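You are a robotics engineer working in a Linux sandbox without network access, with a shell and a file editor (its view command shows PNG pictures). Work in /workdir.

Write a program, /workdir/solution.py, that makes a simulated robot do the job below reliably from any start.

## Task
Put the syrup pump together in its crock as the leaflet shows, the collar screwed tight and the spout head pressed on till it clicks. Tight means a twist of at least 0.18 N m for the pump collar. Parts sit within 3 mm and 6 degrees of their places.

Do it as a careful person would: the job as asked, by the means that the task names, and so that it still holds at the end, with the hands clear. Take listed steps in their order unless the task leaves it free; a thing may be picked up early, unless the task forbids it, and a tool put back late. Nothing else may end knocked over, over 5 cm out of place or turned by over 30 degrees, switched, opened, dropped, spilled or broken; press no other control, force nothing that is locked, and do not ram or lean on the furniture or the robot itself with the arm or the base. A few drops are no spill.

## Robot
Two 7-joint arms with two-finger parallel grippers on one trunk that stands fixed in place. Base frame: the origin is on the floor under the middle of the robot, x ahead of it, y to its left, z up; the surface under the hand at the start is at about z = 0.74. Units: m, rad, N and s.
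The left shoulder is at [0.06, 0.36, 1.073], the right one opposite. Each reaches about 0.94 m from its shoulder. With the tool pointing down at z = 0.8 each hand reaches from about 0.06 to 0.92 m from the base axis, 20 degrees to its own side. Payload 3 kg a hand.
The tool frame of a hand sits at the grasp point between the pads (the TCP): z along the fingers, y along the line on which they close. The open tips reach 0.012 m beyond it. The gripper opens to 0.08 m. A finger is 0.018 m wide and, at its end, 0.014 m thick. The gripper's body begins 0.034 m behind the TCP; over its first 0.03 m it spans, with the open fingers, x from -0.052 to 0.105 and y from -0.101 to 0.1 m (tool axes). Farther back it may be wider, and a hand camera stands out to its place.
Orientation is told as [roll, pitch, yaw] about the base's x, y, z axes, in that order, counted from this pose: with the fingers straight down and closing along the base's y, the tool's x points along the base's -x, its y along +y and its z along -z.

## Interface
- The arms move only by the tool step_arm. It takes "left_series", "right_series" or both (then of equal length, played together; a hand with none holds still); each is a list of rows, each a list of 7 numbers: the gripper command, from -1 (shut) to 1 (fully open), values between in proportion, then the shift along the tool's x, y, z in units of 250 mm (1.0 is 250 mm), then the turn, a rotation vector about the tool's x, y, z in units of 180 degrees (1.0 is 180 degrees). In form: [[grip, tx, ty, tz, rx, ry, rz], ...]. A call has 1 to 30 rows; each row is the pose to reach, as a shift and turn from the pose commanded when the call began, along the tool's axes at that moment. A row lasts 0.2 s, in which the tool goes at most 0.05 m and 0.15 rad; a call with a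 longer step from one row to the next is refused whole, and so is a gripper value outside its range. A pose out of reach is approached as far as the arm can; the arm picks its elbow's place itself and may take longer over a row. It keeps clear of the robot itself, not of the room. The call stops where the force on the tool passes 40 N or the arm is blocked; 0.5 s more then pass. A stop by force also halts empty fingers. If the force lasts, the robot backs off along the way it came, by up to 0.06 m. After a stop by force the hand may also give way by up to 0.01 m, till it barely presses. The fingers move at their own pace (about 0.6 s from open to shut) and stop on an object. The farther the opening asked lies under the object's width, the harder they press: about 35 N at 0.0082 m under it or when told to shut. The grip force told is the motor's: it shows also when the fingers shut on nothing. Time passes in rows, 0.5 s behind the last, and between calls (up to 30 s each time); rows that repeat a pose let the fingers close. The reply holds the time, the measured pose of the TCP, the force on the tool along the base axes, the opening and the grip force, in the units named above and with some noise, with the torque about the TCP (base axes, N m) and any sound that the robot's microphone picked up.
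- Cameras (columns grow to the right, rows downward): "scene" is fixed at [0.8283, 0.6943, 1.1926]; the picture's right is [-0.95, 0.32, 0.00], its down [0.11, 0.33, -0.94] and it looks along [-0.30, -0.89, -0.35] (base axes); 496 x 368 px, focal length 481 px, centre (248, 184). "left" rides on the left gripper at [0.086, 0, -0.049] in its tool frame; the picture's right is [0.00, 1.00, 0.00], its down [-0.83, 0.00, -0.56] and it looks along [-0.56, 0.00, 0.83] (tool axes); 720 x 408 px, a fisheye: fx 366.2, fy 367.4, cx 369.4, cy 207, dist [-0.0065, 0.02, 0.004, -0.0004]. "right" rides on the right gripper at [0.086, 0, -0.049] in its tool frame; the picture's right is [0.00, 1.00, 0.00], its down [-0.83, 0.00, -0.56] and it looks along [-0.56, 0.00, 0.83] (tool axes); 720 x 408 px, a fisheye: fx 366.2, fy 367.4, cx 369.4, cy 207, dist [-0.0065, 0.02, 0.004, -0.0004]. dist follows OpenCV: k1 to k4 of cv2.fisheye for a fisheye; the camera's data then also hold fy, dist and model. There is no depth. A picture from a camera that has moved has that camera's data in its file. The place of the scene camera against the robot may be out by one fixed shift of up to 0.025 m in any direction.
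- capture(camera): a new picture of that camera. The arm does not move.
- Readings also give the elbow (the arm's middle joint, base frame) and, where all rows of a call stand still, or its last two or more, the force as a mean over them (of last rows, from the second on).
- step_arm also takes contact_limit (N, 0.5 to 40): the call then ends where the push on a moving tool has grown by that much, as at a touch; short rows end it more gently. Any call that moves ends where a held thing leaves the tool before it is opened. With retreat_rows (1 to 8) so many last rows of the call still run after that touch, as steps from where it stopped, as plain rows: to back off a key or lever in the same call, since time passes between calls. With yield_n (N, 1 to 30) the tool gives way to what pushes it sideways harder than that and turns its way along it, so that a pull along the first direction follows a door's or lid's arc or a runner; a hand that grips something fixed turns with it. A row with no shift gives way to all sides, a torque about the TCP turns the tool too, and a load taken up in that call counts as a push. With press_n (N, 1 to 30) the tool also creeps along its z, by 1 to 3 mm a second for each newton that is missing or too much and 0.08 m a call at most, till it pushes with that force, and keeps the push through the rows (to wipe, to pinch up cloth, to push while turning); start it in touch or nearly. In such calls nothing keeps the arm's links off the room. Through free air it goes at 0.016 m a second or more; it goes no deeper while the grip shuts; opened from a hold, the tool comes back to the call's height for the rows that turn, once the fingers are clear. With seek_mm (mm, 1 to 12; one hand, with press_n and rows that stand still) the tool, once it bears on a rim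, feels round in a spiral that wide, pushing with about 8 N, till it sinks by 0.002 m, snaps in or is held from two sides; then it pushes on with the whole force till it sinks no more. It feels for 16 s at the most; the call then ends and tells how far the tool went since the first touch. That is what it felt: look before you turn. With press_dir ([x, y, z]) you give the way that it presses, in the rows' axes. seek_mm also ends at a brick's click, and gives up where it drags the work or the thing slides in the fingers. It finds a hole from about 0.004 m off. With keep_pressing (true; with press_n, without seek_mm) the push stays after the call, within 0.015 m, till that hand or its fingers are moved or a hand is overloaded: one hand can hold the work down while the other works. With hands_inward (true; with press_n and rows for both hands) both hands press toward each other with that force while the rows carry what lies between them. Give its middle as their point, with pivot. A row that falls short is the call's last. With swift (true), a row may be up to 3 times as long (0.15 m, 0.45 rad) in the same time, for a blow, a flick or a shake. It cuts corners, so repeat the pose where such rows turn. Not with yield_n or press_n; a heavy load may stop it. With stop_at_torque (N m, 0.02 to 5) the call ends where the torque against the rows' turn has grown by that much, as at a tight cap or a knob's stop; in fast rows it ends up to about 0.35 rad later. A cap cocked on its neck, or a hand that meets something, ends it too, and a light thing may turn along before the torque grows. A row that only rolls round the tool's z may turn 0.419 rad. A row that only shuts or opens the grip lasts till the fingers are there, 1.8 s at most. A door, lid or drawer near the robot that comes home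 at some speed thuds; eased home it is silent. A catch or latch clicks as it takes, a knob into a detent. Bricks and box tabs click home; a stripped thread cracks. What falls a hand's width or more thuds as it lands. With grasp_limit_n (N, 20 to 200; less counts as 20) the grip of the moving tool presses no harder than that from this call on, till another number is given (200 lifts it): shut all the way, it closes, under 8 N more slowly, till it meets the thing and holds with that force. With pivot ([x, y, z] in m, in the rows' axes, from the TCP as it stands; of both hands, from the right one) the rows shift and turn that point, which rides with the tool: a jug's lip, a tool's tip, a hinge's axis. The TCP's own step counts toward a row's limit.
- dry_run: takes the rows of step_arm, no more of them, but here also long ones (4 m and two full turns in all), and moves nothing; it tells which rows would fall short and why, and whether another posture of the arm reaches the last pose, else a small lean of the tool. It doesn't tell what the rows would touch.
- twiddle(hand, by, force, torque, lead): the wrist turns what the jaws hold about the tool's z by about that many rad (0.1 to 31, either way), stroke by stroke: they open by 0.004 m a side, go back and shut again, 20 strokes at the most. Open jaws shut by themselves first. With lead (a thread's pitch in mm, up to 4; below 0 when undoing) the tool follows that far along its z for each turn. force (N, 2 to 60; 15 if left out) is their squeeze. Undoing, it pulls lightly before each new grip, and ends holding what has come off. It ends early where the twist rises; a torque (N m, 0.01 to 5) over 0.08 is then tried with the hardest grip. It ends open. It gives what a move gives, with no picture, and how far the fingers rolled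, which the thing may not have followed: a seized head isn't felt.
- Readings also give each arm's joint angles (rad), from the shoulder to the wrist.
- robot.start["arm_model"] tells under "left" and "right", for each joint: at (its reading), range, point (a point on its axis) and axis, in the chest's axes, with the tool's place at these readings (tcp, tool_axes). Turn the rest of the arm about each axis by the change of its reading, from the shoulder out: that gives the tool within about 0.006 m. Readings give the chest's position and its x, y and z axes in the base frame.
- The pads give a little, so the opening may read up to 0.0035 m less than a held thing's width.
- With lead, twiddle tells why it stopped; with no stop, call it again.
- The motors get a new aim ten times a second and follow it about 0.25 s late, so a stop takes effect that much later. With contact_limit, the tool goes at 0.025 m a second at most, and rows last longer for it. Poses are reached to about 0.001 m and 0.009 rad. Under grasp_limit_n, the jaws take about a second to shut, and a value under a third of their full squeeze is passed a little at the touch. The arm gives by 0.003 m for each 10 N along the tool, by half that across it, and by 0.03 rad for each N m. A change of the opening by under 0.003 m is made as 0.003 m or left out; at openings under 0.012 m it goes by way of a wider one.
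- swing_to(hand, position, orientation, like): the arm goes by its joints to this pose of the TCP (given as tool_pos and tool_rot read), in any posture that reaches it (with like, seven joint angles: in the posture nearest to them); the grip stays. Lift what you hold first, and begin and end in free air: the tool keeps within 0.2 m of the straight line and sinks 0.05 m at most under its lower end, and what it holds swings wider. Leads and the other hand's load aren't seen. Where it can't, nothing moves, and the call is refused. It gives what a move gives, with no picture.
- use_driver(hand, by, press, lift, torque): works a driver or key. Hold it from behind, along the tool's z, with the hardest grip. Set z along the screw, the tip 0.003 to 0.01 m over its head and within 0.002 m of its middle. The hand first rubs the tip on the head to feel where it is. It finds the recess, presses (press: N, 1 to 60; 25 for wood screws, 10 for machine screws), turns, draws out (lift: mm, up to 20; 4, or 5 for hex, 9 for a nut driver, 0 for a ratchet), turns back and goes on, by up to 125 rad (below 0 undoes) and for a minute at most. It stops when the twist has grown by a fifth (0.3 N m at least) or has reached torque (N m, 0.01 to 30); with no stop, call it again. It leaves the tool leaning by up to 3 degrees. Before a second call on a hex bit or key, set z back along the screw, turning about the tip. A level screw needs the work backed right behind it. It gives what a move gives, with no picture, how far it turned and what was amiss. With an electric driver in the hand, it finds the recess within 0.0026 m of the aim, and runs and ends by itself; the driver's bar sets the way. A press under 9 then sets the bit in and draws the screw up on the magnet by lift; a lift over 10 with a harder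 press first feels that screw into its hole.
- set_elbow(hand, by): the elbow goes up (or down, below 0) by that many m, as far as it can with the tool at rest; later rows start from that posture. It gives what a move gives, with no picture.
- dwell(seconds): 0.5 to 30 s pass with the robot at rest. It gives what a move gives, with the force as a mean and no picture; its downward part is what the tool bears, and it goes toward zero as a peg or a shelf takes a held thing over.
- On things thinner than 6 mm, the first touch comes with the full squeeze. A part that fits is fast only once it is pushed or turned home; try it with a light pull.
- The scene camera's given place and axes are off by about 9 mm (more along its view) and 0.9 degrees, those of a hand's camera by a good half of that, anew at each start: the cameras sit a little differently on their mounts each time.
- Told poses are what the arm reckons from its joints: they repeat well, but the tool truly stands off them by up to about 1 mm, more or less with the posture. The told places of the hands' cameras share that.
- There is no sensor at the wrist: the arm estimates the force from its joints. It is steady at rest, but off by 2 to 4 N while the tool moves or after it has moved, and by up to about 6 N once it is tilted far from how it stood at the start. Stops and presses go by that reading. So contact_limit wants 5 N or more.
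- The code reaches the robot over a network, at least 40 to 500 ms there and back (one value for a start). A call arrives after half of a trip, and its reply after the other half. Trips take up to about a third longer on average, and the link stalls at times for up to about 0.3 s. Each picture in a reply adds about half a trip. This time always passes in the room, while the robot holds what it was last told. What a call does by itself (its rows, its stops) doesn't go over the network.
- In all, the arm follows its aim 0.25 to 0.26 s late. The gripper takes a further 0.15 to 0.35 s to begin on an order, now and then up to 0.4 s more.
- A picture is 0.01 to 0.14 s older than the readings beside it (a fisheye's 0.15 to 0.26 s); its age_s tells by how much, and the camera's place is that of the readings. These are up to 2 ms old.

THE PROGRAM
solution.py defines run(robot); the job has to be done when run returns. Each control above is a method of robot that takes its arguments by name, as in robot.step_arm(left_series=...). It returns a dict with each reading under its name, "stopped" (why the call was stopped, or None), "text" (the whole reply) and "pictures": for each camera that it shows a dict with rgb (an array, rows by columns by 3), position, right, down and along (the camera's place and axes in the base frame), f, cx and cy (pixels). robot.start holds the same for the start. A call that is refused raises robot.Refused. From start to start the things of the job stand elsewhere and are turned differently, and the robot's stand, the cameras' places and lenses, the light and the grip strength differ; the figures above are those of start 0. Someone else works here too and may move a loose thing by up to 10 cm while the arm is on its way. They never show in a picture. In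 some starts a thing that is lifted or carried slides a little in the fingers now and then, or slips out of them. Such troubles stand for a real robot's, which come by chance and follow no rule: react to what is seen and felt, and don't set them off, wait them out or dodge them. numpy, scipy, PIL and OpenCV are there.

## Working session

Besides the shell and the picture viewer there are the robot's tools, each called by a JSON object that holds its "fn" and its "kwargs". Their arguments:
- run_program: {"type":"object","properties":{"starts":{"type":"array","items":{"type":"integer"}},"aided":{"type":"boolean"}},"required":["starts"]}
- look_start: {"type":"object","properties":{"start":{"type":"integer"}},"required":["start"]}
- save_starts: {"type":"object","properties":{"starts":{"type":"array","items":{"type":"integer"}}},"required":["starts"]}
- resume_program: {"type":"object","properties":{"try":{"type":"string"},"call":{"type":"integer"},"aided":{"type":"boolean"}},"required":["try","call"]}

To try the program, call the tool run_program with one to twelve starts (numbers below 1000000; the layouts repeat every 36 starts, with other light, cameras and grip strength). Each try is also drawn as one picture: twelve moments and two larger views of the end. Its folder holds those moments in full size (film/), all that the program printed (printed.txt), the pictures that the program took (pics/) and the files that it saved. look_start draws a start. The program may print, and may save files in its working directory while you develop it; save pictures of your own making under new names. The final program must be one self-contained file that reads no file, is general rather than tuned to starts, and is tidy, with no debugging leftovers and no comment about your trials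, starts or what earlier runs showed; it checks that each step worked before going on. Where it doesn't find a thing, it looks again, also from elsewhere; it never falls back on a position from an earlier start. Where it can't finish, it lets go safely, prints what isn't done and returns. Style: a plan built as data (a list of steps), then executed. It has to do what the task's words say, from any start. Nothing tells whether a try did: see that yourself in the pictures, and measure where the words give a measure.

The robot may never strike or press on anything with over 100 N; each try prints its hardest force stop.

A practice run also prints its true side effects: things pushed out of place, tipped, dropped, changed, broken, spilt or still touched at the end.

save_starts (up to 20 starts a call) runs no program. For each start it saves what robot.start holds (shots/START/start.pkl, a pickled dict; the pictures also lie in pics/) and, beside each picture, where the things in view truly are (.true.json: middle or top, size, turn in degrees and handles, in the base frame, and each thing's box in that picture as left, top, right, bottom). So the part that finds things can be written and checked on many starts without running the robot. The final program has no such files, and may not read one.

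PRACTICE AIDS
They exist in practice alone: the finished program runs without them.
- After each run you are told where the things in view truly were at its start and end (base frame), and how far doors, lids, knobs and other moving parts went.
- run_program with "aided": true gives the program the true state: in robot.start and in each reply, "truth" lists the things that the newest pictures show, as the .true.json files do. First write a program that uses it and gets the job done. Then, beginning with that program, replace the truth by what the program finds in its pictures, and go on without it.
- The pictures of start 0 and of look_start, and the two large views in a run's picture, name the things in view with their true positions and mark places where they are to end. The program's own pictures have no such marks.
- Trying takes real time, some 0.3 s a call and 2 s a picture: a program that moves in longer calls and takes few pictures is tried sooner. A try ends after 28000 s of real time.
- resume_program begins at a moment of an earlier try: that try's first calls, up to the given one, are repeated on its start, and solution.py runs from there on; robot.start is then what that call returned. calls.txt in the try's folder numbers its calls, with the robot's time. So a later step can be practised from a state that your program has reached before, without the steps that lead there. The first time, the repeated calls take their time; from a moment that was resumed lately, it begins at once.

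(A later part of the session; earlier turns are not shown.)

```bash
cd /workdir; cat src/70_scene.py src/60_plan.py src/65_grasp.py
```

```text
# ---------------------------------------------------------------- keeping track of the table

# Where the hands look from: x, y and pitch. A sweep counts from the crock, with y toward the arm's own side.
FIRST_LOOKS = [(0.56, 0.2, 0.5), (0.56, -0.2, 0.5), (0.4, -0.4, 0.4), (0.4, 0.4, 0.4), (0.4, 0.05, 0.2), (0.7, 0.05, 0.3)]
SWEEP = [(-0.22, 0.22, 0.4), (-0.06, 0.22, 0.45), (0.1, 0.22, 0.1), (0.1, 0.04, 0.1), (-0.06, 0.04, 0.45), (-0.22, 0.04, 0.4)]
WIDE_SWEEP = [(-0.3, 0.12, 0.55), (-0.3, 0.4, 0.5), (-0.1, 0.45, 0.3), (0.15, 0.4, 0.1), (0.25, 0.15, 0.0), (0.0, 0.12, 0.3)]


class Scene:
    """Looks through the hands' cameras, and keeps what they have shown."""

    def __init__(self, link):
        self.link = link
        self.arms = Arm(link, "left"), Arm(link, "right")
        self.crock = Body(CROCK.solids, np.eye(4))  # with the parts fitted so far; its x axis points to the label
        self.fitted = {CROCK: np.eye(4)}  # their frames in the crock's, by kind
        self.loose = {}  # the parts that wait, by kind
        self.stands = {}
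        self.clutter = self.on_table = np.zeros((0, 3))

    def others(self, kind):
        return [body for other, body in {CROCK: self.crock, **self.loose}.items() if other is not kind]

    def solid_points(self, kind=None):
        bodies = self.others(kind) + [body for stand, body in self.stands.items() if stand is not kind]
        return np.vstack([body.surface() for body in bodies])

    def obstacles(self, kind=None):
        """The solid points and the clutter that a hand has to avoid when it fetches this kind."""
        return columns(self.solid_points(kind)), columns(self.clutter)

    def supposing(self, kind, body):
        """The scene as it would be with the crock or a stand in another place."""
        scene = copy(self)
        scene.crock, scene.stands = (body, self.stands) if kind is CROCK else (self.crock, {**self.stands, kind: body})
        return scene

    def seat(self, step):
        return self.crock.frame @ frame_of((*self.fitted[step.guide][:2, 3], step.seat))

    def join(self, kind, body):
        """Adds a fitted part to the crock. Its top shows best, so it is taken to reach straight down from there."""
        self.fitted[kind] = frame_of(carry(inv(self.crock.frame), body.top) - norm(body.top - body.foot) * UP)
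        self.crock = self.crock.joined(body.at(self.crock.frame @ self.fitted[kind]))

    def take_off(self, kind):
        """Undoes the last join."""
        del self.fitted[kind]
        self.crock = Body(self.crock.solids[:-len(kind.solids)], self.crock.frame)

    def free_spot(self, kind):
        """A point on the table, amid the things, with room for the hand and not far from this part."""
        points = np.vstack(self.obstacles(kind))
        spots = Patch(self.crock.foot, 0.3, 0.01).points.reshape(-1, 3)
        spots = spots[Delaunay(self.on_table[:, :2]).find_simplex(spots[:, :2]) >= 0]
        room = [cKDTree(points[points[:, 2] > TABLE_Z + height, :2]).query(spots[:, :2])[0] - wanted
                for height, wanted in ((0, 0.075), (0.035, 0.125))]
        way = norm(spots - self.loose[kind].foot, axis=1) + norm(spots - self.crock.foot, axis=1) + 10 * ramp(spots[:, 0], 0.65, 1.65)
        return spots[(np.minimum(room, 0).sum(0) - 0.05 * way).argmax()]

    def choose(self, options, obstacles, failed=()):
        """The least awkward grasp of either arm, among a list of ways."""
        grasps = [best_grasp(arm, ways, obstacles, failed) for ways in options for arm in self.arms]
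        return min(filter(None, grasps), key=lambda grasp: grasp.cost, default=None)

    def grasp_for(self, step, failed):
        options = ways_to_fit(step, self.loose[step.kind], self.seat(step), self.free_spot(step.kind))
        return self.choose(options, self.obstacles(step.kind), failed)

    def ways_to_make_room(self, kind):
        """The short slides of the crock or the block that end in the clear, each with the scene that it would leave."""
        body = {CROCK: self.crock, **self.stands}[kind]
        step = SLIDE_BLOCK if kind is BLOCK else replace(SLIDE_BY_COLLAR if COLLAR in self.fitted else SLIDE_BY_NECK,
                                                         kind=replace(CROCK, solids=body.solids))
        directions = [body.frame[:3, 0]] if kind is BLOCK else circle(12)[:6]
        around = cKDTree(np.vstack(self.obstacles(kind))[:, :2])
        for shift in SLIDE * circle(8):
            end = body.at(frame_of(shift) @ body.frame)
            if around.query(end.surface()[:, :2])[0].min() > 0.008:
                yield ways_from_above(step, body, [body.foot] * len(directions), directions, end.frame[None], 0.0), self.supposing(kind, end)

    def nearest_arm(self, point):
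        return min(self.arms, key=lambda arm: norm(arm.shoulder - point))

    def swing(self, arm, frame, like=EASY_POSTURE):
        for other in self.arms:
            if other is not arm:
                other.park()
        arm.swing(frame, like)

    def carry_over(self, arm, load, goal, like):
        """Carries a load, given as points in the tool frame, to over the goal, as low as the things on the way allow."""
        obstacles = self.obstacles()
        things = cKDTree(np.vstack(obstacles))
        lowest = max(goal[2, 3], arm.frame[2, 3])
        for z in np.arange(lowest, max(lowest, TRAVEL_Z) + 0.03, 0.03):
            start, end = (raised(frame, z - frame[2, 3]) for frame in (arm.frame, goal))
            start, end = arm.nearest_in_reach(start, arm.read("joint angles"))[0], arm.nearest_in_reach(end, like)[0]
            frames, forearms = arm.arc(start, end, like)
            if (things.query(np.vstack([carry(frame, load) for frame in (start, *frames)]))[0].min() > 0.012
                    and all(crowding(*row, 0.08, *obstacles, margin=0.015) < 1 for row in zip(frames[:-1], forearms))):
                break
        note("carry", z, goal[2, 3], len(frames))
        arm.follow(np.vstack([line(arm.frame, start, 0.035), frames]))

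    def look(self, arm):
        self.link.call("dwell", seconds=0.5)
        return View(self.link.call("capture", camera=arm.side)["pictures"][arm.side], arm)

    def look_from(self, arm, frame):
        """A view from this tool frame, or from as near to it as there is reach and room."""
        frame, angles = arm.nearest_in_reach(frame)
        forearm, obstacles = arm.chain.forearm(angles[None])[0], self.obstacles()
        while frame[2, 3] < TRAVEL_Z and crowding(frame, forearm, 0.08, *obstacles, margin=0.005) > 1:
            frame, forearm = raised(frame, 0.01), forearm + 0.01 * UP
        frame = arm.nearest_in_reach(frame)[0]
        self.swing(arm, frame)
        stopped = frame[2, 3] < TRAVEL_Z - 0.005 and arm.move(frame)
        arm.check(stopped != FELL_SHORT and stopped)
        return self.look(arm)

    def look_round(self, point, turns):
        arm = self.nearest_arm(point)
        return [self.look_from(arm, hand_frame(point, arm.facing(point) + turn)) for turn in turns]

    def look_into_crock(self):
        arm = self.nearest_arm(self.crock.foot)
        tipped = [hand_frame(np.zeros(3), arm.facing(self.crock.foot) + turn, 0.35) for turn in (0, 1, -1, 2, -2)]
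        frames = np.array([frame_of(self.crock.foot + 0.31 * UP - carry(frame, LENS)) @ frame for frame in tipped])
        return self.look_from(arm, frames[np.minimum(arm.chain.solve(frames)[1], 0.36).argmax()])

    def sweep(self, arm, places=SWEEP):
        x, y, _ = self.crock.foot
        return [self.look_from(arm, hand_frame((max(x + ahead, 0.3), y + aside * arm.outward, TRAVEL_Z - 0.02), pitch=pitch))
                for ahead, aside, pitch in places]

    def find_crock(self):
        views = []
        for x, y, pitch in FIRST_LOOKS:
            views.append(self.look_from(self.arms[y < 0], hand_frame((x, y, TRAVEL_Z), pitch=pitch)))
            for rating, body in search(views, CROCK, Patch((0.6, 0), 0.55, 0.004))[:1] if len(views) > 1 else []:
                note("first look", rating, body.foot)
                if rating > 0.3:
                    self.crock = self.crock.at(frame_of(body.foot - self.crock.foot) @ self.crock.frame)
                    return
        raise Trouble("the crock is not to be seen")

    def track_crock(self, views, within, others=()):
        crock = settle(views, CROCK, self.crock, within, others)
        match = outline_match(views, crock, others)
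        note("crock", match, (crock.foot - self.crock.foot) * 1e3, truth=(CROCK, crock))
        if match < 0.3:
            raise Trouble("the crock is not where it was")
        self.crock = crock

    def read_label(self):
        """Looks at the crock from its label's side, and measures where the label faces."""
        front = self.crock.frame[:3, 0]
        spot = self.crock.foot + 0.13 * front + 0.32 * UP
        arm = min(self.arms, key=lambda arm: (not arm.clear_of_other(spot), abs(wrap(bearing(-front) - arm.facing(spot)))))
        views = [self.look_from(arm, hand_frame(spot, bearing(-front)))]
        self.track_crock(views, 0.008)
        angle, clear = label_bearing(views, self.crock)
        self.crock = self.crock.at(frame_of(self.crock.foot, angle * UP))
        note("label", np.degrees(angle), clear, truth=(CROCK, self.crock))
        if clear < 0.3:
            raise Trouble("the crock's label is not to be seen")

    def calibrate(self, arm):
        """Works out how the arm's camera sits, from views of the crock all round; returns the views."""
        views, (x, y, _) = self.sweep(arm), self.crock.foot
        for z, turn in ((1.07, -1.9), (1.07, 0), (1.07, 1.9), (0.93, 1.9), (0.93, 0), (0.93, -1.9)):
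            views.append(self.look_from(arm, hand_frame((x, y, z), arm.facing(self.crock.foot) + turn)))

        def arrange(numbers):
            arm.mount = frame_of(numbers[2:5], numbers[5:])
            return self.crock.moved((*numbers[:2], 0))

        crock, share = fit_edges(views, arrange, np.repeat([0.0033, 0.0013, 0.0027], (2, 3, 3)), (24, 16, 10, 6, 4, 2, 2))
        note("calibrated", arm.side, share, crock.foot)
        if share < 0.45:
            raise Trouble(f"the {arm.side} camera's views of the crock don't agree")
        self.crock = crock
        return views

    def survey(self, kinds, views):
        """Finds the crock, those of these kinds that stand upright, and whatever else is on the table."""
        self.track_crock(best_views(views, self.crock, ()), 0.012)
        self.crock = self.crock.at(frame_of(self.crock.foot, label_bearing(views, self.crock)[0] * UP))
        self.loose = {}
        for kind in kinds:
            for rating, body in search(views, kind, Patch(self.crock.foot, 0.46, 0.002), (self.crock,))[:1]:
                note("found", kind.name, rating, body.foot, truth=(kind, body))
                if rating > 0.3:
                    self.loose[kind] = body
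        bodies = self.others(None)
        self.on_table = np.vstack([self.on_table, *(body.surface() for body in bodies)])
        points = standing_points([view.without(bodies) for view in views], Patch(self.crock.foot, 0.48, 0.0025))
        for stand, body in stands_among(points, self.crock.foot, self.loose.get(SEAL)).items():
            if stand not in self.stands or norm(body.foot - self.stands[stand].foot) > 0.025:  # the first survey is the most exact
                self.stands[stand] = body
        self.clutter = np.vstack([self.clutter[self.clutter[:, 2] > TABLE_Z + 0.12], clutter_among(points, self.solid_points())])

    def examine(self, kind, point):
        """Looks for a part from close by, however it may lie, and notes it if it is near this point."""
        self.loose.pop(kind, None)
        views, others = self.look_round(np.append(point[:2], max(TABLE_Z + 0.15, point[2] + 0.1)), (2.2, 0.75, -0.75, -2.2)), self.others(kind)
        bodies = [body for _, body in search(views, kind, Patch(point, 0.08, 0.002), others, or_fallen=True)[:4]]
        if kind is SEAL:
            bodies = [fit_seal(views, body, others) for body in bodies[:2]]
        rating, body = max(((likeness(views, kind, body, others), body) for body in bodies), key=lambda entry: entry[0], default=(0, None))
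        note("examined", kind.name, rating, *([body.middle, np.degrees(body.tilt)] if body else []), truth=(kind, None))
        if rating > 0.42:
            self.loose[kind] = body
            self.clutter = self.clutter[cKDTree(body.surface()[:, :2]).query(self.clutter[:, :2])[0] > 0.012]
        return kind in self.loose

    def track_down(self, kind, views):
        """Searches the views for a part that may have fallen, and examines the likeliest places."""
        self.loose.pop(kind, None)
        places = []
        for rating, body in search(views, kind, Patch(self.crock.foot, 0.55, 0.002), self.others(kind), or_fallen=True):
            if rating > 0.12 and len(places) < 4 and all(norm(body.middle - place) > 0.05 for place in places):
                places.append(body.middle)
                note("candidate", kind.name, rating, body.middle, np.degrees(body.tilt), truth=(kind, None))
        return any(self.examine(kind, place) for place in places)

    def confirm(self, arm, kind):
        """Looks at a waiting part from the hand that is over it, and returns its frame."""
        views, others = [self.look(arm)], self.others(kind)
        body = settle(views, kind, self.loose[kind], 0.005, others)
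        match = outline_match(views, body, others)
        note("confirm", kind.name, match, body.foot, truth=(kind, body))
        if match < 0.28:
            raise Trouble(f"the {kind.name} is not where it was")
        self.loose[kind] = body
        return body.frame

    def on_seat(self, step):
        """Looks the part's seat over, and returns the part as it sits there, or None."""
        kind, part = step.kind, Body(step.kind.solids, self.seat(step))
        if step.finish == "drop in":
            view = self.look_into_crock()
            self.track_crock([view], 0.008)
            barrel = Body(BARREL.solids, self.crock.frame @ self.fitted[BARREL])
            part = part.at(self.seat(step))
            note("inside", kind.name, blue_patches(view, barrel), outline_match([view], part, (barrel,)), truth=(kind, part))
            return part if (blue_patches(view, barrel) > 1.15 if kind is BALL else outline_match([view], part, (barrel,)) > 0.18) else None
        views = self.look_round(part.top + 0.055 * UP, (0.8, -0.8))
        self.track_crock(views, 0.008, (part,))
        part = part.at(raised(self.seat(step), 0.005))
        part = turned_to_colour(views, part) if kind is SPOUT else part
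        part = tipped_to_colour(views, part) if kind is SEAL else slide_to_edges(views, part, [UP], 0.008, (self.crock,))
        part = fit_pose(views, kind, part, (self.crock,), free=True)
        rating = likeness(views, kind, part, (self.crock,))
        if kind is BARREL:  # the bare neck has much the same outline as its flange
            rating *= colour_share(views, colourless, part.top + 0.0185 * circle(40)) > 0.6
        note("on seat", kind.name, rating, (part.top - part.at(self.seat(step)).top) * 1e3, np.degrees(difference(self.seat(step), part.frame)[1]), truth=(kind, part))
        return part if rating > 0.3 else None
# ---------------------------------------------------------------- the plan


@dataclass(frozen=True)
class Step:
    """How one part is fitted. Heights and widths are in m."""
    kind: Kind
    finish: str  # "set down", "centre", "push home", "drop in", "screw tight", "click on" or "lay aside"
    tips: float  # the fingertips' height over the part's foot
    gape: float  # the jaws' opening around the part
    widths: tuple  # the least and the most that they are open when they hold it
    seat: float = 0.0  # the part's foot over the crock's, when it is home
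    short: float = 0.001  # how far over its seat the part is when the hand has lowered it
    guide: Kind = CROCK  # the thing on whose axis it goes
    squeeze: float = 40.0  # in N
    push: float = TOUCH  # in N, the most with which it is lowered


PLAN = [
    Step(SEAL, "centre", tips=0.0006, gape=0.058, widths=(0.014, 0.024), seat=0.135, short=0.0024, squeeze=20.0),
    Step(BARREL, "push home", tips=0.1035, gape=0.066, widths=(0.041, 0.047), seat=0.0335, short=0.0015, push=15.0),
    Step(BALL, "drop in", tips=0.0025, gape=0.032, widths=(0.011, 0.018), seat=0.055, short=0.091, guide=BARREL),
    Step(SPRING, "drop in", tips=0.038, gape=0.042, widths=(0.02, 0.026), seat=0.06, short=0.05, guide=BARREL),
    Step(PLUNGER, "set down", tips=0.046, gape=0.036, widths=(0.009, 0.014), seat=0.11, guide=BARREL),
    Step(COLLAR, "screw tight", tips=0.0175, gape=0.076, widths=(0.05, 0.057), seat=0.1274, short=0.009),
    Step(RING, "set down", tips=0.003, gape=0.044, widths=(0.022, 0.028), seat=0.151, short=0.0),
    Step(SPOUT, "click on", tips=0.0105, gape=0.056, widths=(0.03, 0.038), seat=0.177, short=0.0087),
]

# The seal may tip as it comes off its post, so it is first laid flat on the table. Where it lies aslant, its wall is taken.
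ACROSS = Step(SEAL, "lay aside", tips=0.0006, gape=0.058, widths=(0.003, 0.024), squeeze=20.0)
BY_WALL = Step(SEAL, "lay aside", tips=0.0006, gape=0.02, widths=(0.002, 0.01), squeeze=20.0)

# Where the crock or the block leaves the hand no room at a part, it is slid this far aside, once at the most.
SLIDE = 0.037
SLIDE_BLOCK = Step(BLOCK, "lay aside", tips=0.032, gape=0.08, widths=(0.055, 0.064))
SLIDE_BY_NECK = Step(CROCK, "lay aside", tips=0.125, gape=0.076, widths=(0.042, 0.05))
SLIDE_BY_COLLAR = Step(CROCK, "lay aside", tips=0.1455, gape=0.076, widths=(0.05, 0.057))
# ---------------------------------------------------------------- choosing a grasp

SPINS = np.array([frame_of(turn=angle * UP) for angle in np.arange(48) * np.pi / 24])
EITHER_WAY = np.array([0, np.pi])
HOVER = 0.09


@dataclass
class Ways:
    """The ways to move a part: from any of its starts, with any of the grips, to any of the ends."""
    step: Step
    starts: np.ndarray  # frames of the part that all look alike
    grips: np.ndarray  # tool frames in the part's frame
    ends: np.ndarray
    costs: object = 0.0  # of the grips


def leans(step):
    return np.array([-0.2, -0.1, 0.0]) if step.kind is SEAL else np.arange(-9, 12) * 0.1


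def grips(step, spins=(0.0,)):
    """Tool frames in the part's frame, for each spin about its axis and each lean about the jaws' line."""
    return np.array([hand_frame((step.tips + 0.012 * np.cos(lean) + 0.009 * abs(np.sin(lean))) * UP, spin, lean)
                     for spin in spins for lean in leans(step)])


def alike(step, body):
    return body.frame[None] if step.kind is SPOUT else body.frame @ SPINS


def ways_upright(step, body, ends):
    """The ways to stand a part up that stands or lies on its side."""
    if body.tilt > TOPPLED:
        level = body.frame @ grips(step, bearing(body.frame[2]) + EITHER_WAY)
        level, lifts = level[level[:, 2, 2] < -0.4], np.arange(0, 0.011, 0.002)
        held = np.vstack([inv(body.frame) @ raised(level, lift) for lift in lifts])
        return Ways(step, body.frame[None], held, ends, np.repeat(150 * lifts, len(level)))
    if step.kind is SPOUT:  # its tube shows best when it points to the camera
        spins = np.add.outer(EITHER_WAY, np.linspace(-0.65, 0.65, 11)).ravel()
        costs = np.repeat(np.sin(spins) ** 2 + 0.3 * (np.cos(spins) > 0), len(leans(step)))
        return Ways(step, body.frame[None], grips(step, spins), ends, costs)
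    return Ways(step, body.frame @ SPINS, grips(step), ends)


def ways_from_above(step, body, points, directions, ends, costs):
    """The ways to move a part without tipping it; the jaws close on one of the points, across its level direction."""
    frames = np.vstack([frame_of(point) @ grips(step, bearing(direction) + EITHER_WAY) for point, direction in zip(points, directions)])
    return Ways(step, body.frame[None], inv(body.frame) @ frames, ends, np.repeat(costs + np.zeros(len(points)), len(frames) // len(points)))


def at_spot(spot, *bodies, gap=0.001):
    return np.vstack([frame_of((*spot[:2], gap)) @ SPINS @ grounded(body).frame for body in bodies])


def ways_for_seal(step, seal, seat, spot):
    across = ways_upright(ACROSS, seal, at_spot(spot, seal.at(np.eye(4))))
    if on_post(seal):
        return [across]
    outward = circle(8) @ (seal.frame @ frame_of(turn=bearing(seal.frame[2]) * UP))[:3, :3].T
    walls = seal.middle + 0.0183 * outward - 0.00285 * UP
    low = seal.middle[2] < TABLE_Z + 0.01
    costs = 400 * (walls[:, 2].max() - walls[:, 2]) + 5 * low
    ways = [ways_from_above(BY_WALL, seal, walls, np.cross(seal.frame[:3, 2], outward), at_spot(spot, seal), costs)]
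    if seal.tilt < TOPPLED and norm(seal.foot - seat[:3, 3]) > 0.025:
        ways.append(replace(across, costs=3.0))
    if low and seal.tilt < 0.02:
        ways.append(ways_upright(step, seal, raised(seat, step.short) @ SPINS))
    return ways


def ways_to_fit(step, body, seat, spot):
    """The ways to bring a part to its seat or, if it can't go there as it is, to lay it down better at the spot."""
    kind, aside = step.kind, replace(step, finish="lay aside")
    if kind is SEAL:
        return ways_for_seal(step, body, seat, spot)
    if body.tilt > UPSIDE_DOWN:
        lying = [fallen(kind, fall) for fall in kind.falls if fall[1] < 180]
        spins = np.add.outer([-bearing(pose.frame[2]) for pose in lying], EITHER_WAY).ravel()
        held = frame_of(0.012 * UP, (np.pi, 0, 0)) @ grips(replace(step, tips=0.0), spins)
        ways = [Ways(aside, alike(step, body), held, at_spot(spot, *lying, gap=0.002))]
    elif body.tilt > TOPPLED and kind is SPOUT:
        ways = [ways_upright(replace(aside, tips=-0.004), body, at_spot(spot, body.at(np.eye(4)), gap=0.0055))]
    else:
        ways = [ways_upright(step, body, alike(step, body.at(raised(seat, step.short))))]
    if body.tilt > TOPPLED:
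        as_it_lies = replace(aside, tips=max(-0.007, TABLE_Z + 0.0015 - body.middle[2]), widths=(0.008, step.widths[1]))
        ways.append(ways_from_above(as_it_lies, body, [body.middle], [body.frame[:3, 0 if kind is SPOUT else 2]], at_spot(spot, body), 7.0))
    return ways


class Approaches:
    """A table of tool frames that an arm might come down to, and how awkward each is."""

    def __init__(self, arm, step, frames, obstacles):
        self.frames, self.opening = frames, step.gape
        flat, shape = frames.reshape(-1, 4, 4), frames.shape[:2]
        angles, slack = arm.chain.solve(flat)
        slack = np.minimum(slack, arm.chain.solve(raised(flat, HOVER), angles)[1] + 0.05)
        lean = np.arccos(np.clip(-flat[:, 2, 2], -1, 1))
        strain = 2 * ramp(slack, 0.5, 0.15) ** 2 + 0.5 * norm(flat[:, :2, 3] - arm.shoulder[:2], axis=1) + 0.2 * np.abs(angles[:, 4])
        strain += (lean + lean ** 2) * {SEAL: 6.0, COLLAR: 1.2, SPOUT: 1.2}.get(step.kind, 0.4)
        possible = (slack > 0.15) & (headroom(flat, hand_boxes(step.gape)) > 0.0005) & arm.clear_of_other(flat[:, :3, 3])
        self.strain = np.where(possible, strain, np.inf).reshape(shape)
        self.angles, self.forearms = angles.reshape(*shape, 7), arm.chain.forearm(angles).reshape(*shape, -1, 3)
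        self.obstacles = [points[norm(points[:, :2] - flat[0, :2, 3], axis=1) < 0.4] for points in obstacles]

    def crowding(self, index):
        return crowding(self.frames[index], self.forearms[index], self.opening, *self.obstacles)


def cheapest(costs, extra):
    """The index with the least sum of its cost and extra(index), which is slow to work out; and that sum."""
    best, least = None, np.inf
    for index in zip(*np.unravel_index(np.argsort(costs, axis=None), costs.shape)):
        if costs[index] >= least:
            break
        total = costs[index] + extra(index)
        if total < least:
            best, least = index, total
    return best, least


@dataclass
class Grasp:
    cost: float
    crowding: float  # of the hand where it takes the part
    step: Step
    arm: Arm
    start: np.ndarray  # the part's frame before and after the move
    end: np.ndarray
    held: np.ndarray  # the part's frame in the tool frame
    taking_posture: np.ndarray
    putting_posture: np.ndarray


def best_grasp(arm, ways, obstacles, failed):
    """The arm's least awkward way to move the part, unlike the tool frames that failed; None if it has none."""
    step = ways.step
    surface = Body(step.kind.solids, np.eye(4)).surface()
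    clear = np.array([hand_gaps(grip, step.gape, surface).min() > 0.002 for grip in ways.grips], bool)
    take, put = (Approaches(arm, step, frames[:, None] @ ways.grips, obstacles) for frames in (ways.starts, ways.ends))
    costs = take.strain + np.where(clear, ways.costs, np.inf)
    for frame in failed:
        costs = costs + 4 * ramp(norm((take.frames - frame) * [1, 1, 1, 20], axis=(2, 3)), 0.8, 0.2)

    @lru_cache(None)
    def best_put(grip):
        return cheapest(put.strain[:, grip], lambda end: put.crowding((*end, grip)))

    least = put.strain.min(0)
    taking, cost = cheapest(costs + least, lambda index: take.crowding(index) + best_put(index[1])[1] - least[index[1]])
    if taking is None:
        return None
    (start, grip), (end,) = taking, best_put(taking[1])[0]
    return Grasp(cost, take.crowding(taking), step, arm, ways.starts[start], ways.ends[end], inv(ways.grips[grip]),
                 take.angles[taking], put.angles[end, grip])
```

```bash
cd /workdir; cat src/50_parts.py src/55_find.py src/57_room.py dev/hook.py
```

```text
# ---------------------------------------------------------------- the things of the job


def tinted(hue, spread, least, most=1.5):
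    """Rates each pixel from 0 to 1: how near it is to this hue, with a saturation from least to most."""
    def rate(view):
        hues, saturations, _ = cv2.split(view.colours)
        off = np.abs((hues - hue + 180) % 360 - 180)
        return ramp(off, 2 * spread, spread) * ramp(saturations, 0.6 * least, least) * ramp(saturations, most + 0.1, most)
    return rate


def dark(most):
    """Rates each pixel from 0 to 1: how near it is to a grey no lighter than most."""
    def rate(view):
        _, saturations, values = cv2.split(view.colours)
        return ramp(values, most + 0.15, most) * ramp(saturations * values, 0.09, 0.05)
    return rate


def colourless(view):
    return ramp(view.colours[..., 1], 0.25, 0.15)


def glittering(view):
    """Rates each pixel from 0 to 1: how grey the picture is around it, and how busy in all directions."""
    _, saturations, values = cv2.split(view.colours)
    along_x, along_y = slopes_of(np.log(values + 0.1))
    xx, yy, xy, tint, light = (cv2.GaussianBlur(image, (0, 0), 2) for image in (
        along_x ** 2, along_y ** 2, along_x * along_y, saturations * values, values))
    busy = np.sqrt(np.maximum((xx + yy) / 2 - np.hypot((xx - yy) / 2, xy), 0))
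    return ramp(busy, 0.012, 0.04) * ramp(tint, 0.12, 0.07) * ramp(light, 0.25, 0.4)


@lru_cache(32)
def rated(view, colour):
    return colour(view) * view.open


@dataclass(frozen=True)
class Kind:
    name: str
    solids: tuple
    colour: object = colourless  # rates the pixels of a view
    spot: tuple = ()  # the level discs or rings where that colour shows: inner radius, outer radius, heights
    falls: tuple = ()  # how else it may come to rest: its turn about its axis and its tilt, in degrees
    stands: tuple = (0.0,)  # how far over the table it may stand
    vague: float = 0.008  # how far off the first guess at its place may be
    perches: tuple = ()  # how far over the table it may come to lie on other things
    plain: bool = False  # its outside is as grey as shadows are, and only its mouth has the colour


POST = 0.016  # the height at which the seal waits on its post
CROCK = Kind("crock", (Lathe((0, 0), (51, 0), (56, 6), (56, 102), (52, 110), (23.4, 120), (23.4, 138), (21.25, 138),
                             (21.25, 135), (17, 135), (17, 113), (0, 113), creases=(4, 7, 9)),),
             tinted(42, 7, 0.18, 0.45), (0.028, 0.052, 0.112), vague=0.03)
SEAL = Kind("neck seal", (Lathe((16.2, 0), (20.4, 0), (20.4, 5.7), (16.2, 5.7), (16.2, 0), creases=(2, 3)),),
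            tinted(4, 6, 0.4), (0.0165, 0.0205, 0.004), ((0, 25), (0, 55), (0, 90)), (0.0, POST),
            perches=(0.04, 0.065, 0.09, 0.115))
BARREL = Kind("barrel", (Lathe((0, 0), (5.5, 0), (5.5, 13), (15, 17), (16, 22), (16, 108), (22.5, 108), (22.5, 111), (21.5, 112),
                               (14.5, 112), (13.3, 110.7), (13.3, 40), (0, 40), creases=(8, 10)),),
              dark(0.25), (0, 0.012, 0.111), ((0, 85.7),), vague=0.016, plain=True)
BALL = Kind("ball", (Sphere(8),), tinted(223, 10, 0.4), (0, 0.007, 0.008))
SPRING = Kind("spring", (Lathe((0, 0), (11.7, 1), (11.7, 49), (0, 50)),), glittering, (0, 0.010, 0.012, 0.027, 0.042), ((0, 90),))
PLUNGER = Kind("plunger", (Lathe((0, 0), (12.5, 0), (12.5, 14), (5.9, 14), (5.9, 66.5), (4, 67), (4, 78), (3, 79), (0, 79), creases=(2,)),),
               tinted(44, 6, 0.6), (0, 0.006, 0.015, 0.04, 0.065), ((0, 97.5),))
COLLAR = Kind("collar", (Lathe((24, 0), (27.5, 0), (27.5, 23.6), (6.5, 23.6), (6.5, 20), (24, 20), (24, 0), creases=(2, 3)),),
              dark(0.5), (0.008, 0.027, 0.02), ((0, 90), (0, 180)))
RING = Kind("portion ring", (Lathe((7, 0), (13, 0), (13, 14.7), (7, 14.7), (7, 0), creases=(2, 3)),),
            tinted(127, 10, 0.3), (0.007, 0.013, 0.012), ((0, 90),))
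SPOUT = Kind("spout head", (Lathe((0, 1), (4.4, 1), (4.4, 0), (16, 0), (16, 26), (18, 26.5), (14.8, 31), (0, 31), creases=(2, 6)),
                            Lathe((0, 17), (4, 18), (4, 62), (0, 65), seat=frame_of((0, 0, 0.019), (0, np.pi / 2, 0))),
                            Lathe((0, 0), (3.6, 2), (3.6, 14), (0, 17), seat=frame_of((0.063, 0, 0.019), (0, 2.45, 0)))),
             tinted(19, 6, 0.28), (0, 0.017, 0.025), ((77, 85.7), (-77, 85.7), (0, 180)))

# The stands that the parts dry on. The block's origin is under its high end, the rest's under the seal's post.
BLOCK = Kind("block", (Box(-0.03, 0.03, 0.03, 0.05), Box(0.03, 0.14, 0.03, 0.018)))
REST = Kind("rest", (Box(-0.092, -0.032, 0.025, 0.015), Box(-0.032, 0.028, 0.025, 0.005), Lathe((19, 0), (19, 16))))
# ---------------------------------------------------------------- finding things

LEVEL = np.eye(3)[:2]
TOPPLED, UPSIDE_DOWN = 0.9, 2.4


def on_post(seal):
    return seal.tilt < 0.12 and abs(seal.foot[2] - TABLE_Z - POST) < 0.004


def grounded(body):
    """The body as it is turned, on the table at the origin."""
    return body.moved((*-body.middle[:2], TABLE_Z - body.surface()[:, 2].min()))


def fallen(kind, fall):
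    return grounded(Body(kind.solids, frame_of(turn=(0, np.radians(fall[1]), 0)) @ frame_of(turn=np.radians(fall[0]) * UP)))


def colour_map(views, kind, patch, heights):
    """For each cell, how much of the kind's colour the views see there at these heights."""
    total, count = np.zeros((2, patch.count, patch.count), np.float32)
    for view in views:
        for height in heights:
            rates, shown = patch.seen_in(view, rated(view, kind.colour), height)
            total += rates * shown
            count += shown
    return total / np.maximum(count, len(heights) * min(len(views), 2))


def standing_spots(views, kind, stand, patch, count=6):
    """Bodies that stand at this height where the kind's colour shows in the kind's size."""
    inner, outer, *heights = kind.spot
    steps = np.arange(-int((outer + 0.016) / patch.cell), int((outer + 0.016) / patch.cell) + 1) * patch.cell
    radii = np.hypot(*np.meshgrid(steps, steps))
    inside = (radii >= inner) & (radii <= outer)
    outside = (radii > outer + 0.005) & (radii < outer + 0.016) | (radii < inner - 0.005)
    ratings = cv2.filter2D(colour_map(views, kind, patch, stand + np.array(heights)), -1, inside / inside.sum() - outside / outside.sum())
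    peaks = (ratings == cv2.dilate(ratings, inside.astype(np.uint8) | (radii < inner + 0.006))) & (ratings > 0.15)
    return [Body(kind.solids, frame_of(foot + stand * UP)) for foot in patch.points[peaks][np.argsort(-ratings[peaks])[:count]]]


def fallen_spots(views, kind, fall, patch, count=6):
    """Bodies that lie on the table in this way, where their outline from above and their colour suit the views."""
    body = fallen(kind, fall)
    height = body.middle[2] - TABLE_Z
    edges, seen = np.zeros((patch.count, patch.count, 2), np.float32), 2.0
    for view in views:
        level, shown = patch.seen_in(view, view.smooth, height)
        shown = cv2.erode(shown, None)[..., None]
        edges, seen = edges + edges_of(level, 5 * view.grain) * shown, seen + shown
    layers = np.dstack([cv2.GaussianBlur(edges / seen, (0, 0), 1), colour_map(views, kind, patch, [height])]).astype(np.float32)
    points, tangents = body.contour(2 * UP, patch.cell)
    if kind.plain:  # a shiny tube is streaked all over along its axis
        points = np.vstack([points, body.solids[0].surface])
        tangents = np.vstack([tangents, np.tile(UP, (len(points) - len(tangents), 1))])
    bare = ~body.hides(carry(body.frame, points), 2 * UP)

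    def summed(layer, places, weights):
        kernel = np.zeros((81, 81), np.float32)
        np.add.at(kernel, tuple(np.round(places[:, 1::-1].T / patch.cell).astype(int) + 40), weights / len(places))
        return cv2.filter2D(layers[..., layer], -1, kernel)

    def rate(turned):
        normals = doubled(np.cross(UP, tangents[bare] @ turned.frame[:3, :3].T))
        outline = sum(summed(k, carry(turned.frame, points[bare]), normals[:, k]) for k in (0, 1))
        return outline if kind.plain else outline * summed(2, turned.surface(), 1.0)

    bodies = [body.moved(turn=yaw * UP) for yaw in np.arange(48) * np.pi / 24]
    ratings = np.array([rate(turned) for turned in bodies])
    best = ratings.max(0)
    peaks = np.argwhere((best == cv2.dilate(best, np.ones((19, 19)))) & (best > 0.1 * best.max()))
    return [bodies[ratings[:, row, column].argmax()].moved(patch.points[row, column] * [1, 1, 0], yaw * UP)
            for row, column in peaks[np.argsort(-best[tuple(peaks.T)])[:count]] for yaw in (0, np.pi)]


def best_views(views, body, others, count=6):
    """The views that show most of the body's outline."""
    views = [view for view in views if view.shows(view.project(body.middle))]
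    lengths = [len(body.outline(view, others)[0]) / norm(view.frame[:3, 3] - body.middle) for view in views]
    return [views[k] for k in np.argsort(lengths)[::-1][:count] if lengths[k] > 0]


def outline_match(views, body, others=()):
    """How well the pictures' edges follow the body's outline, from 0 to 1."""
    matches = np.concatenate([edge_match(view, *body.outline(view, others)[1:]) for view in views])
    return float(matches.sum() / max(len(matches), 12))


def colour_share(views, colour, points):
    """The share of the points at which the views see this colour."""
    pixels = np.array([view.project(points) for view in views])
    coloured = sum(sample(rated(view, colour), at).sum() for view, at in zip(views, pixels))
    return coloured / max(sum(view.shows(at).sum() for view, at in zip(views, pixels)), 1)


def likeness(views, kind, body, others=()):
    """How well both the body's outline and the kind's colour suit the views, from 0 to 1."""
    return outline_match(views, body, others) * (1 if kind.plain else ramp(colour_share(views, kind.colour, body.surface()), 0, 0.4))


def turned_to_colour(views, body):
    """The spout head, turned about its axis so that its tube lies where the views see its colour."""
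    tube = carry(SPOUT.solids[1].seat, np.linspace(0.024, 0.06, 8)[:, None] * UP)
    frames = [body.frame @ frame_of(turn=angle * UP) for angle in np.arange(0, 2 * np.pi, 0.02)]
    points, head = np.array([carry(frame, tube) for frame in frames]), Body(body.solids[:1], body.frame)
    ratings = sum(sample(rated(view, SPOUT.colour) * view.without([head]).open, view.project(points)).mean(1) for view in views)
    narrow, broad = (ndimage.gaussian_filter1d(ratings, width, mode="wrap") for width in (3, 20))
    return body.at(frames[(narrow - broad).argmax()])


def tipped_to_colour(views, seal):
    """The seal, shifted and tipped in any way, so that its wall lies where the views see its colour."""
    seal = seal.at(frame_of(seal.middle - norm(seal.middle - seal.foot) * UP))
    cube = np.stack(np.meshgrid(*[np.linspace(-1, 1, 7)] * 3), -1).reshape(-1, 3)
    for within, most, blur in ((0.015, 1.5, 5), (0.005, 0.3, 2), (0.0017, 0.1, 1)):
        turns = [share * most * way @ seal.frame[:3, :3].T for share in np.linspace(0, 1, 7) for way in circle(int(24 * share) + 1)]
        walls = np.array([carry(seal.moved(turn=turn).frame, 0.0183 * circle(20) + 0.003 * UP) for turn in turns])
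        points = within * cube[:, None, None] + walls
        ratings = sum(sample(cv2.GaussianBlur(rated(view, SEAL.colour), (0, 0), blur), view.project(points)).mean(-1) for view in views)
        shift, turn = np.unravel_index(ratings.argmax(), ratings.shape)
        seal = seal.moved(within * cube[shift], turns[turn])
    return seal.at(seal.frame @ frame_of(0.0057 * UP, (np.pi, 0, 0))) if seal.tilt > np.pi / 2 else seal


def fit_pose(views, kind, body, others=(), free=False):
    """The body, moved a little on its support so that it suits the views; if free, also lifted and tipped."""
    yaw = 0.05 if kind is SPOUT or body.tilt > 0.2 else 0.0
    spread = np.array([0.002, 0.002, 0.002 * free, 0.03 * free, 0.03 * free, yaw])
    return fit_edges(views, lambda n: body.moved(n[:3], n[3:]), spread, (8, 5, 3, 2, 2) if free else (4, 2, 2), others)[0]


def fit_seal(views, seal, others):
    """The seal as it lies near this place, which may be aslant; on the table and on its post it lies level."""
    seal = fit_pose(views, SEAL, tipped_to_colour(views, seal), others, free=True)
    for stand in SEAL.stands:
        if seal.tilt < 0.1 and abs(seal.foot[2] - TABLE_Z - stand) < 0.002:
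            return fit_pose(views, SEAL, seal.at(frame_of((*seal.foot[:2], TABLE_Z + stand))), others)
    return seal


def settle(views, kind, body, within, others=()):
    """The body, shifted on its support by up to within m so that it suits the views."""
    return fit_pose(views, kind, slide_to_edges(views, body, LEVEL, within, others), others)


def search(views, kind, patch, others=(), or_fallen=False):
    """The places where the kind may stand, or also lie, best first, each as a rating from 0 to 1 and a body."""
    bodies = [body for stand in kind.stands + kind.perches * or_fallen for body in standing_spots(views, kind, stand, patch)]
    bodies += [body for fall in kind.falls if or_fallen for body in fallen_spots(views, kind, fall, patch)]
    found = []
    for body in bodies:
        near = best_views(views, body, others)
        if near and kind is SPOUT and body.tilt < TOPPLED:
            body = turned_to_colour(near, body.at(slide_to_edges(near, Body(body.solids[:1], body.frame), LEVEL, kind.vague, others).frame))
        if near:
            body = settle(near, kind, body, kind.vague, others)
            found.append((likeness(near, kind, body, others) * min(len(near), 2) / 2, body))
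    return sorted(found, key=lambda entry: -entry[0])


def label_bearing(views, crock):
    """The direction in which the crock's dark label faces, and how clearly it shows (0 to 1)."""
    outward = circle(720)
    points = crock.foot + 0.056 * outward + np.array([0.034, 0.038, 0.070, 0.074])[:, None, None] * UP
    total, weight = np.zeros((2, len(outward)))
    for view in views:
        pixels = view.project(points)
        facing = ramp((unit(view.frame[:3, 3] - points) * outward).sum(-1), 0.1, 0.3) * view.shows(pixels)
        values = sample(view.colours[..., 2], pixels)
        beside = sample(view.colours[..., 2], view.project(points[:1] + 0.056 * UP))
        total += (facing * (2 * ramp(values / (beside + 0.01), 0.75, 0.5) - 1)).sum(0)
        weight += facing.sum(0)
    ratings = ndimage.uniform_filter1d(total / np.maximum(weight, 2), 201, mode="wrap")
    best = ndimage.gaussian_filter1d(ratings, 3, mode="wrap").argmax()
    return bearing(outward[best]), ratings[best]


def blue_patches(view, barrel):
    """How unevenly blue the barrel's bore is, in grey levels. The ball lies too deep to be lit, but it tints the wall."""
    mouth = barrel.top - 0.001 * UP + np.multiply.outer(np.arange(0.002, 0.012, 0.001), circle(40))
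    red, _, blue = sample(cv2.GaussianBlur(view.smooth, (0, 0), 2), view.project(mouth)).reshape(-1, 3).T
    return np.std(blue - np.polyval(np.polyfit(red, blue, 1), red))
# ---------------------------------------------------------------- what else is on the table


def agreed_edges(views, patch):
    """The points over the patch at which the views see the same edge, and how well they agree (0 to 1)."""
    images = [np.log(view.smooth.mean(2) + 20) for view in views]
    points, scores = [], []
    for height in np.arange(0, 0.28, 0.004):
        total = np.zeros((2, patch.count, patch.count), np.float32)
        count = total[0] + 5
        for view, image in zip(views, images):
            level, shown = patch.seen_in(view, image, height)
            shown = cv2.erode(shown, None)
            slope = slopes_of(level)
            total += slope * (shown / np.sqrt((slope ** 2).sum(0) + 0.015 ** 2))
            count += shown
        score = cv2.GaussianBlur((total ** 2).sum(0) / count ** 2, (0, 0), 0.8)
        if height == 0:
            score *= 1.15  # soft shadows suit any height; give them to the table
        points.append(patch.points[score > 0.17] + height * UP)
        scores.append(score[score > 0.17])
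    return np.vstack(points), np.concatenate(scores)


def lumps_of(points):
    """For each point, the number of the lump that it belongs to, and that lump's size."""
    cells = ((points - points.min(0, initial=1)) / [0.012, 0.012, 0.02]).astype(int).T
    filled = np.zeros(cells.max(1, initial=0) + 1)
    filled[tuple(cells)] = 1
    lumps = ndimage.label(filled, np.ones((3, 3, 3)))[0][tuple(cells)]
    return lumps, np.bincount(lumps)[lumps]


def standing_points(views, patch):
    """Points on whatever stands on the patch: the best edge along each line of sight, in lumps that reach the table."""
    points, scores = agreed_edges(views, patch)
    wins, seen = np.zeros((2, len(points)))
    for view in views:
        pixels = view.project(points)
        shown = view.shows(pixels)
        cells = tuple(pixels[shown].round().astype(int).T[::-1])
        best = np.zeros(view.open.shape, np.float32)
        np.maximum.at(best, cells, scores[shown])
        wins[shown] += scores[shown] >= 0.93 * cv2.dilate(best, None)[cells]
        seen += shown
    points = points[(wins >= np.maximum(0.55 * seen, 4)) & (points[:, 2] > TABLE_Z + 0.002)]
    lumps, sizes = lumps_of(points)
    return points[np.isin(lumps, lumps[points[:, 2] < TABLE_Z + 0.06]) & (sizes >= 25)]


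def locate_stand(stand, points, origins):
    """The stand, at the one of these origins where its rims lie best on the points, and how well they do (0 to 1)."""
    cell = np.array([0.002, 0.002, 0.004])
    corner = np.append(origins.min(0)[:2] - 0.16, TABLE_Z) - cell / 2
    shape = np.append((np.ptp(origins, axis=0)[:2] + 0.32) // cell[:2], 16).astype(int)
    volume = np.histogramdd((points - corner) / cell, shape, [(0, count) for count in shape])[0]
    volume = np.tanh(3 * ndimage.gaussian_filter(volume, (1, 1, 0.5)))
    rims = np.vstack([box.rim for box in stand.solids[:2]])

    def best(feet, yaws, order):
        ratings = np.array([ndimage.map_coordinates(volume, ((feet[:, None] + carry(frame_of(turn=yaw * UP), rims) - corner) / cell - 0.5).T,
                                                    order=order).mean(0) for yaw in yaws])
        turn, place = np.unravel_index(ratings.argmax(), ratings.shape)
        return feet[place], yaws[turn], ratings.max()

    foot, yaw, _ = best(origins, np.arange(0, 2 * np.pi, 0.06), 0)
    foot, yaw, rating = best(Patch(foot, 0.004, 0.0007).points.reshape(-1, 3), yaw + np.linspace(-0.08, 0.08, 17), 1)
    return Body(stand.solids, frame_of(foot, yaw * UP)), rating


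def stands_among(points, middle, seal):
    """The stands that show among the standing points, by kind."""
    origins = Patch(middle, 0.48, 0.004).points.reshape(-1, 3)
    level = points[np.abs(points[:, 2] - TABLE_Z - 0.05) < 0.003]
    places = {BLOCK: origins[cKDTree(level[:, :2]).query(origins[:, :2], distance_upper_bound=0.022)[0] < 1],
              REST: np.array([[*seal.foot[:2], TABLE_Z]] if seal and on_post(seal) else [])}
    found = {stand: locate_stand(stand, points, origins) for stand, origins in places.items() if len(origins)}
    for stand, (body, rating) in found.items(): note("stand", stand.name, rating, body.foot, np.degrees(bearing(body.frame[:3, 0])))
    return {stand: body for stand, (body, rating) in found.items() if rating > 0.18}


def clutter_among(points, known):
    """The points that belong to nothing known, without small lumps. What is tall may go on above what was seen."""
    points = points[cKDTree(known[:, :2]).query(points[:, :2])[0] > 0.018]
    points = points[lumps_of(points)[1] >= 120]
    tall = points[points[:, 2] > TABLE_Z + 0.16]
    return np.vstack([points, tall * [1, 1, 0] + (TABLE_Z + 0.28) * UP])
# ---- dev hook
import pickle as _pk, time as _time
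np.set_printoptions(precision=4, suppress=True, linewidth=200)
_KN = {'block': 'drying block', 'crock': 'syrup crock', 'neck seal': 'neck seal', 'barrel': 'pump barrel', 'ball': 'valve ball', 'spring': 'pump spring', 'plunger': 'pump plunger', 'portion ring': 'portion ring', 'collar': 'pump collar', 'spout head': 'spout head'}
_G = dict(link=None, n=0, T={}, views=[], notes=[], job=None, quiet=[])
def _fmt(x):
    if isinstance(x, (float, np.floating)): return f'{x:.4g}'
    if isinstance(x, np.ndarray): return str(np.round(x, 4 if np.abs(x).max() < 1.5 and x.size == 3 and abs(x[2]) > 0.7 and abs(x[0]) > 0.2 else 1).tolist())
    return str(x)
def note(*a, truth=None):
    L = _G['link']; s = f"[{_G['n']}|{L.readings['clock']:.0f}|v{len(_G['views'])-1}] " + ' '.join(map(_fmt, a))
    if truth and _KN[truth[0].name] in _G['T']:
        t = _G['T'][_KN[truth[0].name]]; s += f" || T {t['centre']} tilt {t['tilt']} yaw {t['yaw']} z {t['foot_top_z']}"
        if truth[1] is not None:
            b = truth[1]; h = t['size'][2] / 2; c = carry(b.frame, np.array([0.028 if truth[0] is SPOUT else 0, 0, h])); s += f" err {np.round((c - t['centre']) * 1e3, 1).tolist()}"
            if truth[0] in (SPOUT, CROCK): s += f" dyaw {np.degrees(wrap(bearing(b.frame[:3, 0]) - np.radians(t['yaw'] - 90))):.1f}"
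    _G['notes'].append(s); open('log.txt', 'a').write(s + '\n')
    if a[0] in ('TROUBLE',): print(s[:200])
_call = Link.call
def _logged(self, control, **kw):
    _G['link'] = self; _G['n'] += 1; r = _call(self, control, **kw)
    for t in r.get('truth') or []:
        o = _G['T'].get(t['name']); _G['T'][t['name']] = t
        if o and norm(np.subtract(o['centre'], t['centre'])) > 0.004 and max(o['foot_top_z'][0], t['foot_top_z'][0]) < 0.757: note('MOVED', t['name'], o['centre'], t['centre'], t['tilt'])
    hs = [h for h in ('left', 'right') if h + '_series' in kw or kw.get('hand') == h]
    if r.get('stopped') or r.get('heard'): note('  stop', control, str(r.get('stopped'))[:110], r.get('heard'), *[np.array(r[h + k], float) for h in hs for k in ('_tool_pos', '_wrist_force')], *[r[h + '_opening'] for h in hs])
    J = _G["job"]; t = _G["T"].get(_KN[J.to_do[0].kind.name] if J and J.to_do else "neck seal")
    if hs: open('trace.txt', 'a').write(f"[{_G['n']}|{r['clock']:.1f}] {control} {len(kw.get(hs[0] + '_series', ''))} " + ' '.join(f'{k}={v}' for k, v in kw.items() if k in ('contact_limit', 'press_n', 'grasp_limit_n', 'stop_at_torque', 'seek_mm')) + f" {hs[0][0]} " + ' '.join(str(r[hs[0] + k]) for k in ('_tool_pos', '_tool_rot', '_wrist_force', '_opening', '_gripper_force')) + f" Mz {r[hs[0] + '_moment'][2]} {str(r.get('stopped') or '')[:60]} {r.get('heard') or ''}" + (f" T {t['centre']} {t['tilt']} {t['yaw']}" if t else '') + '\n')
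    if control == 'capture':
        h = kw['camera']; L = self.readings; p = dict(r['pictures'][h]); p['rgb'] = cv2.imencode('.png', p['rgb'])[1]
        _G['views'].append(dict(pic=p, hand=h, pose=np.r_[L[h + '_tool_pos'], L[h + '_tool_rot']], w=L[h + '_opening'], q=L[h + '_joint angles'], T={k: v for k, v in _G['T'].items()}, n=_G['n']))
    return r
Link.call = _logged
_init = Job.__init__
def _newinit(self, robot): _init(self, robot); _G['job'] = self
Job.__init__ = _newinit
_fit = Job.fit
_KINDS = {k.name: k for k in (CROCK, BLOCK, REST, *(s.kind for s in PLAN))}
def _dump(self, again):
    S = self.scene
    _pk.dump(dict(crock=S.crock.frame, fitted={k.name: f for k, f in S.fitted.items()}, loose={k.name: b.frame for k, b in S.loose.items()}, stands={k.name: b.frame for k, b in S.stands.items()}, may_slide=[k.name for k in self.may_slide], clutter=S.clutter, on_table=S.on_table, mounts=[a.mount for a in S.arms],
                  grips=[a.grip for a in S.arms], left=len(self.to_do), again=again, failed=self.failed, model=self.link.readings['arm_model'], T=_G['T']), open(f"state_{_G['n']}.pkl", 'wb'))
    note('STEP', self.to_do[0].kind.name, again)
def _newfit(self, step, part):
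    if not part: _dump(self, False)
    return _fit(self, step, part)
Job.fit = _newfit
_again = Job.look_again
def _newagain(self):
    if _G.pop('skip', False): return None
    _dump(self, True); _G['fails'] = _G.get('fails', 0) + 1
    if _G['fails'] > _G.get('most', 7): raise RuntimeError('too many')
    return _again(self)
Job.look_again = _newagain
def _resume(robot, path, steps=None):
    J, again = _restore(robot, path); J.calibrated = True; _G['skip'] = not again
    if steps: del PLAN[len(PLAN) - len(J.to_do) + steps:]; J.to_do = J.to_do[:steps]
    try: J.work(); print('left:', [s.kind.name for s in J.to_do])
    finally: _pk.dump(dict(views=_G['views'], mounts={a.side: a.mount for a in J.scene.arms}, notes=_G['notes']), open('views.pkl', 'wb'))
def _restore(robot, path):
    D = _pk.load(open(path, 'rb')); robot.start['arm_model'] = D['model']; J = Job(robot); S = J.scene; _G['link'] = J.link; _G['T'] = D['T']
    S.crock = S.crock.at(D['crock'])
    for n, f in D['fitted'].items():
        if n != 'crock': S.join(_KINDS[n], Body(_KINDS[n].solids, D['crock'] @ f))
    S.loose = {_KINDS[n]: Body(_KINDS[n].solids, f) for n, f in D['loose'].items()}; S.clutter, S.on_table = D['clutter'], D['on_table']; S.stands = {_KINDS[n]: Body(_KINDS[n].solids, f) for n, f in D['stands'].items()}; J.may_slide = [_KINDS[n] for n in D['may_slide']]
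    for a, m, g in zip(S.arms, D['mounts'], D['grips']): a.mount, a.grip = m, g
    J.to_do = J.to_do[-D['left']:]; J.failed = D['failed']
    return J, D['again']
_run = run
def run(robot):
    t0 = _time.process_time()
    try: _run(robot)
    except RuntimeError as e: print(e)
    finally:
        J = _G['job']
        _pk.dump(dict(views=_G['views'], mounts={a.side: a.mount for a in J.scene.arms}, notes=_G['notes']), open('views.pkl', 'wb'))
        print('cpu', round(_time.process_time() - t0), 'calls', _G['n'], 'views', len(_G['views']))
```

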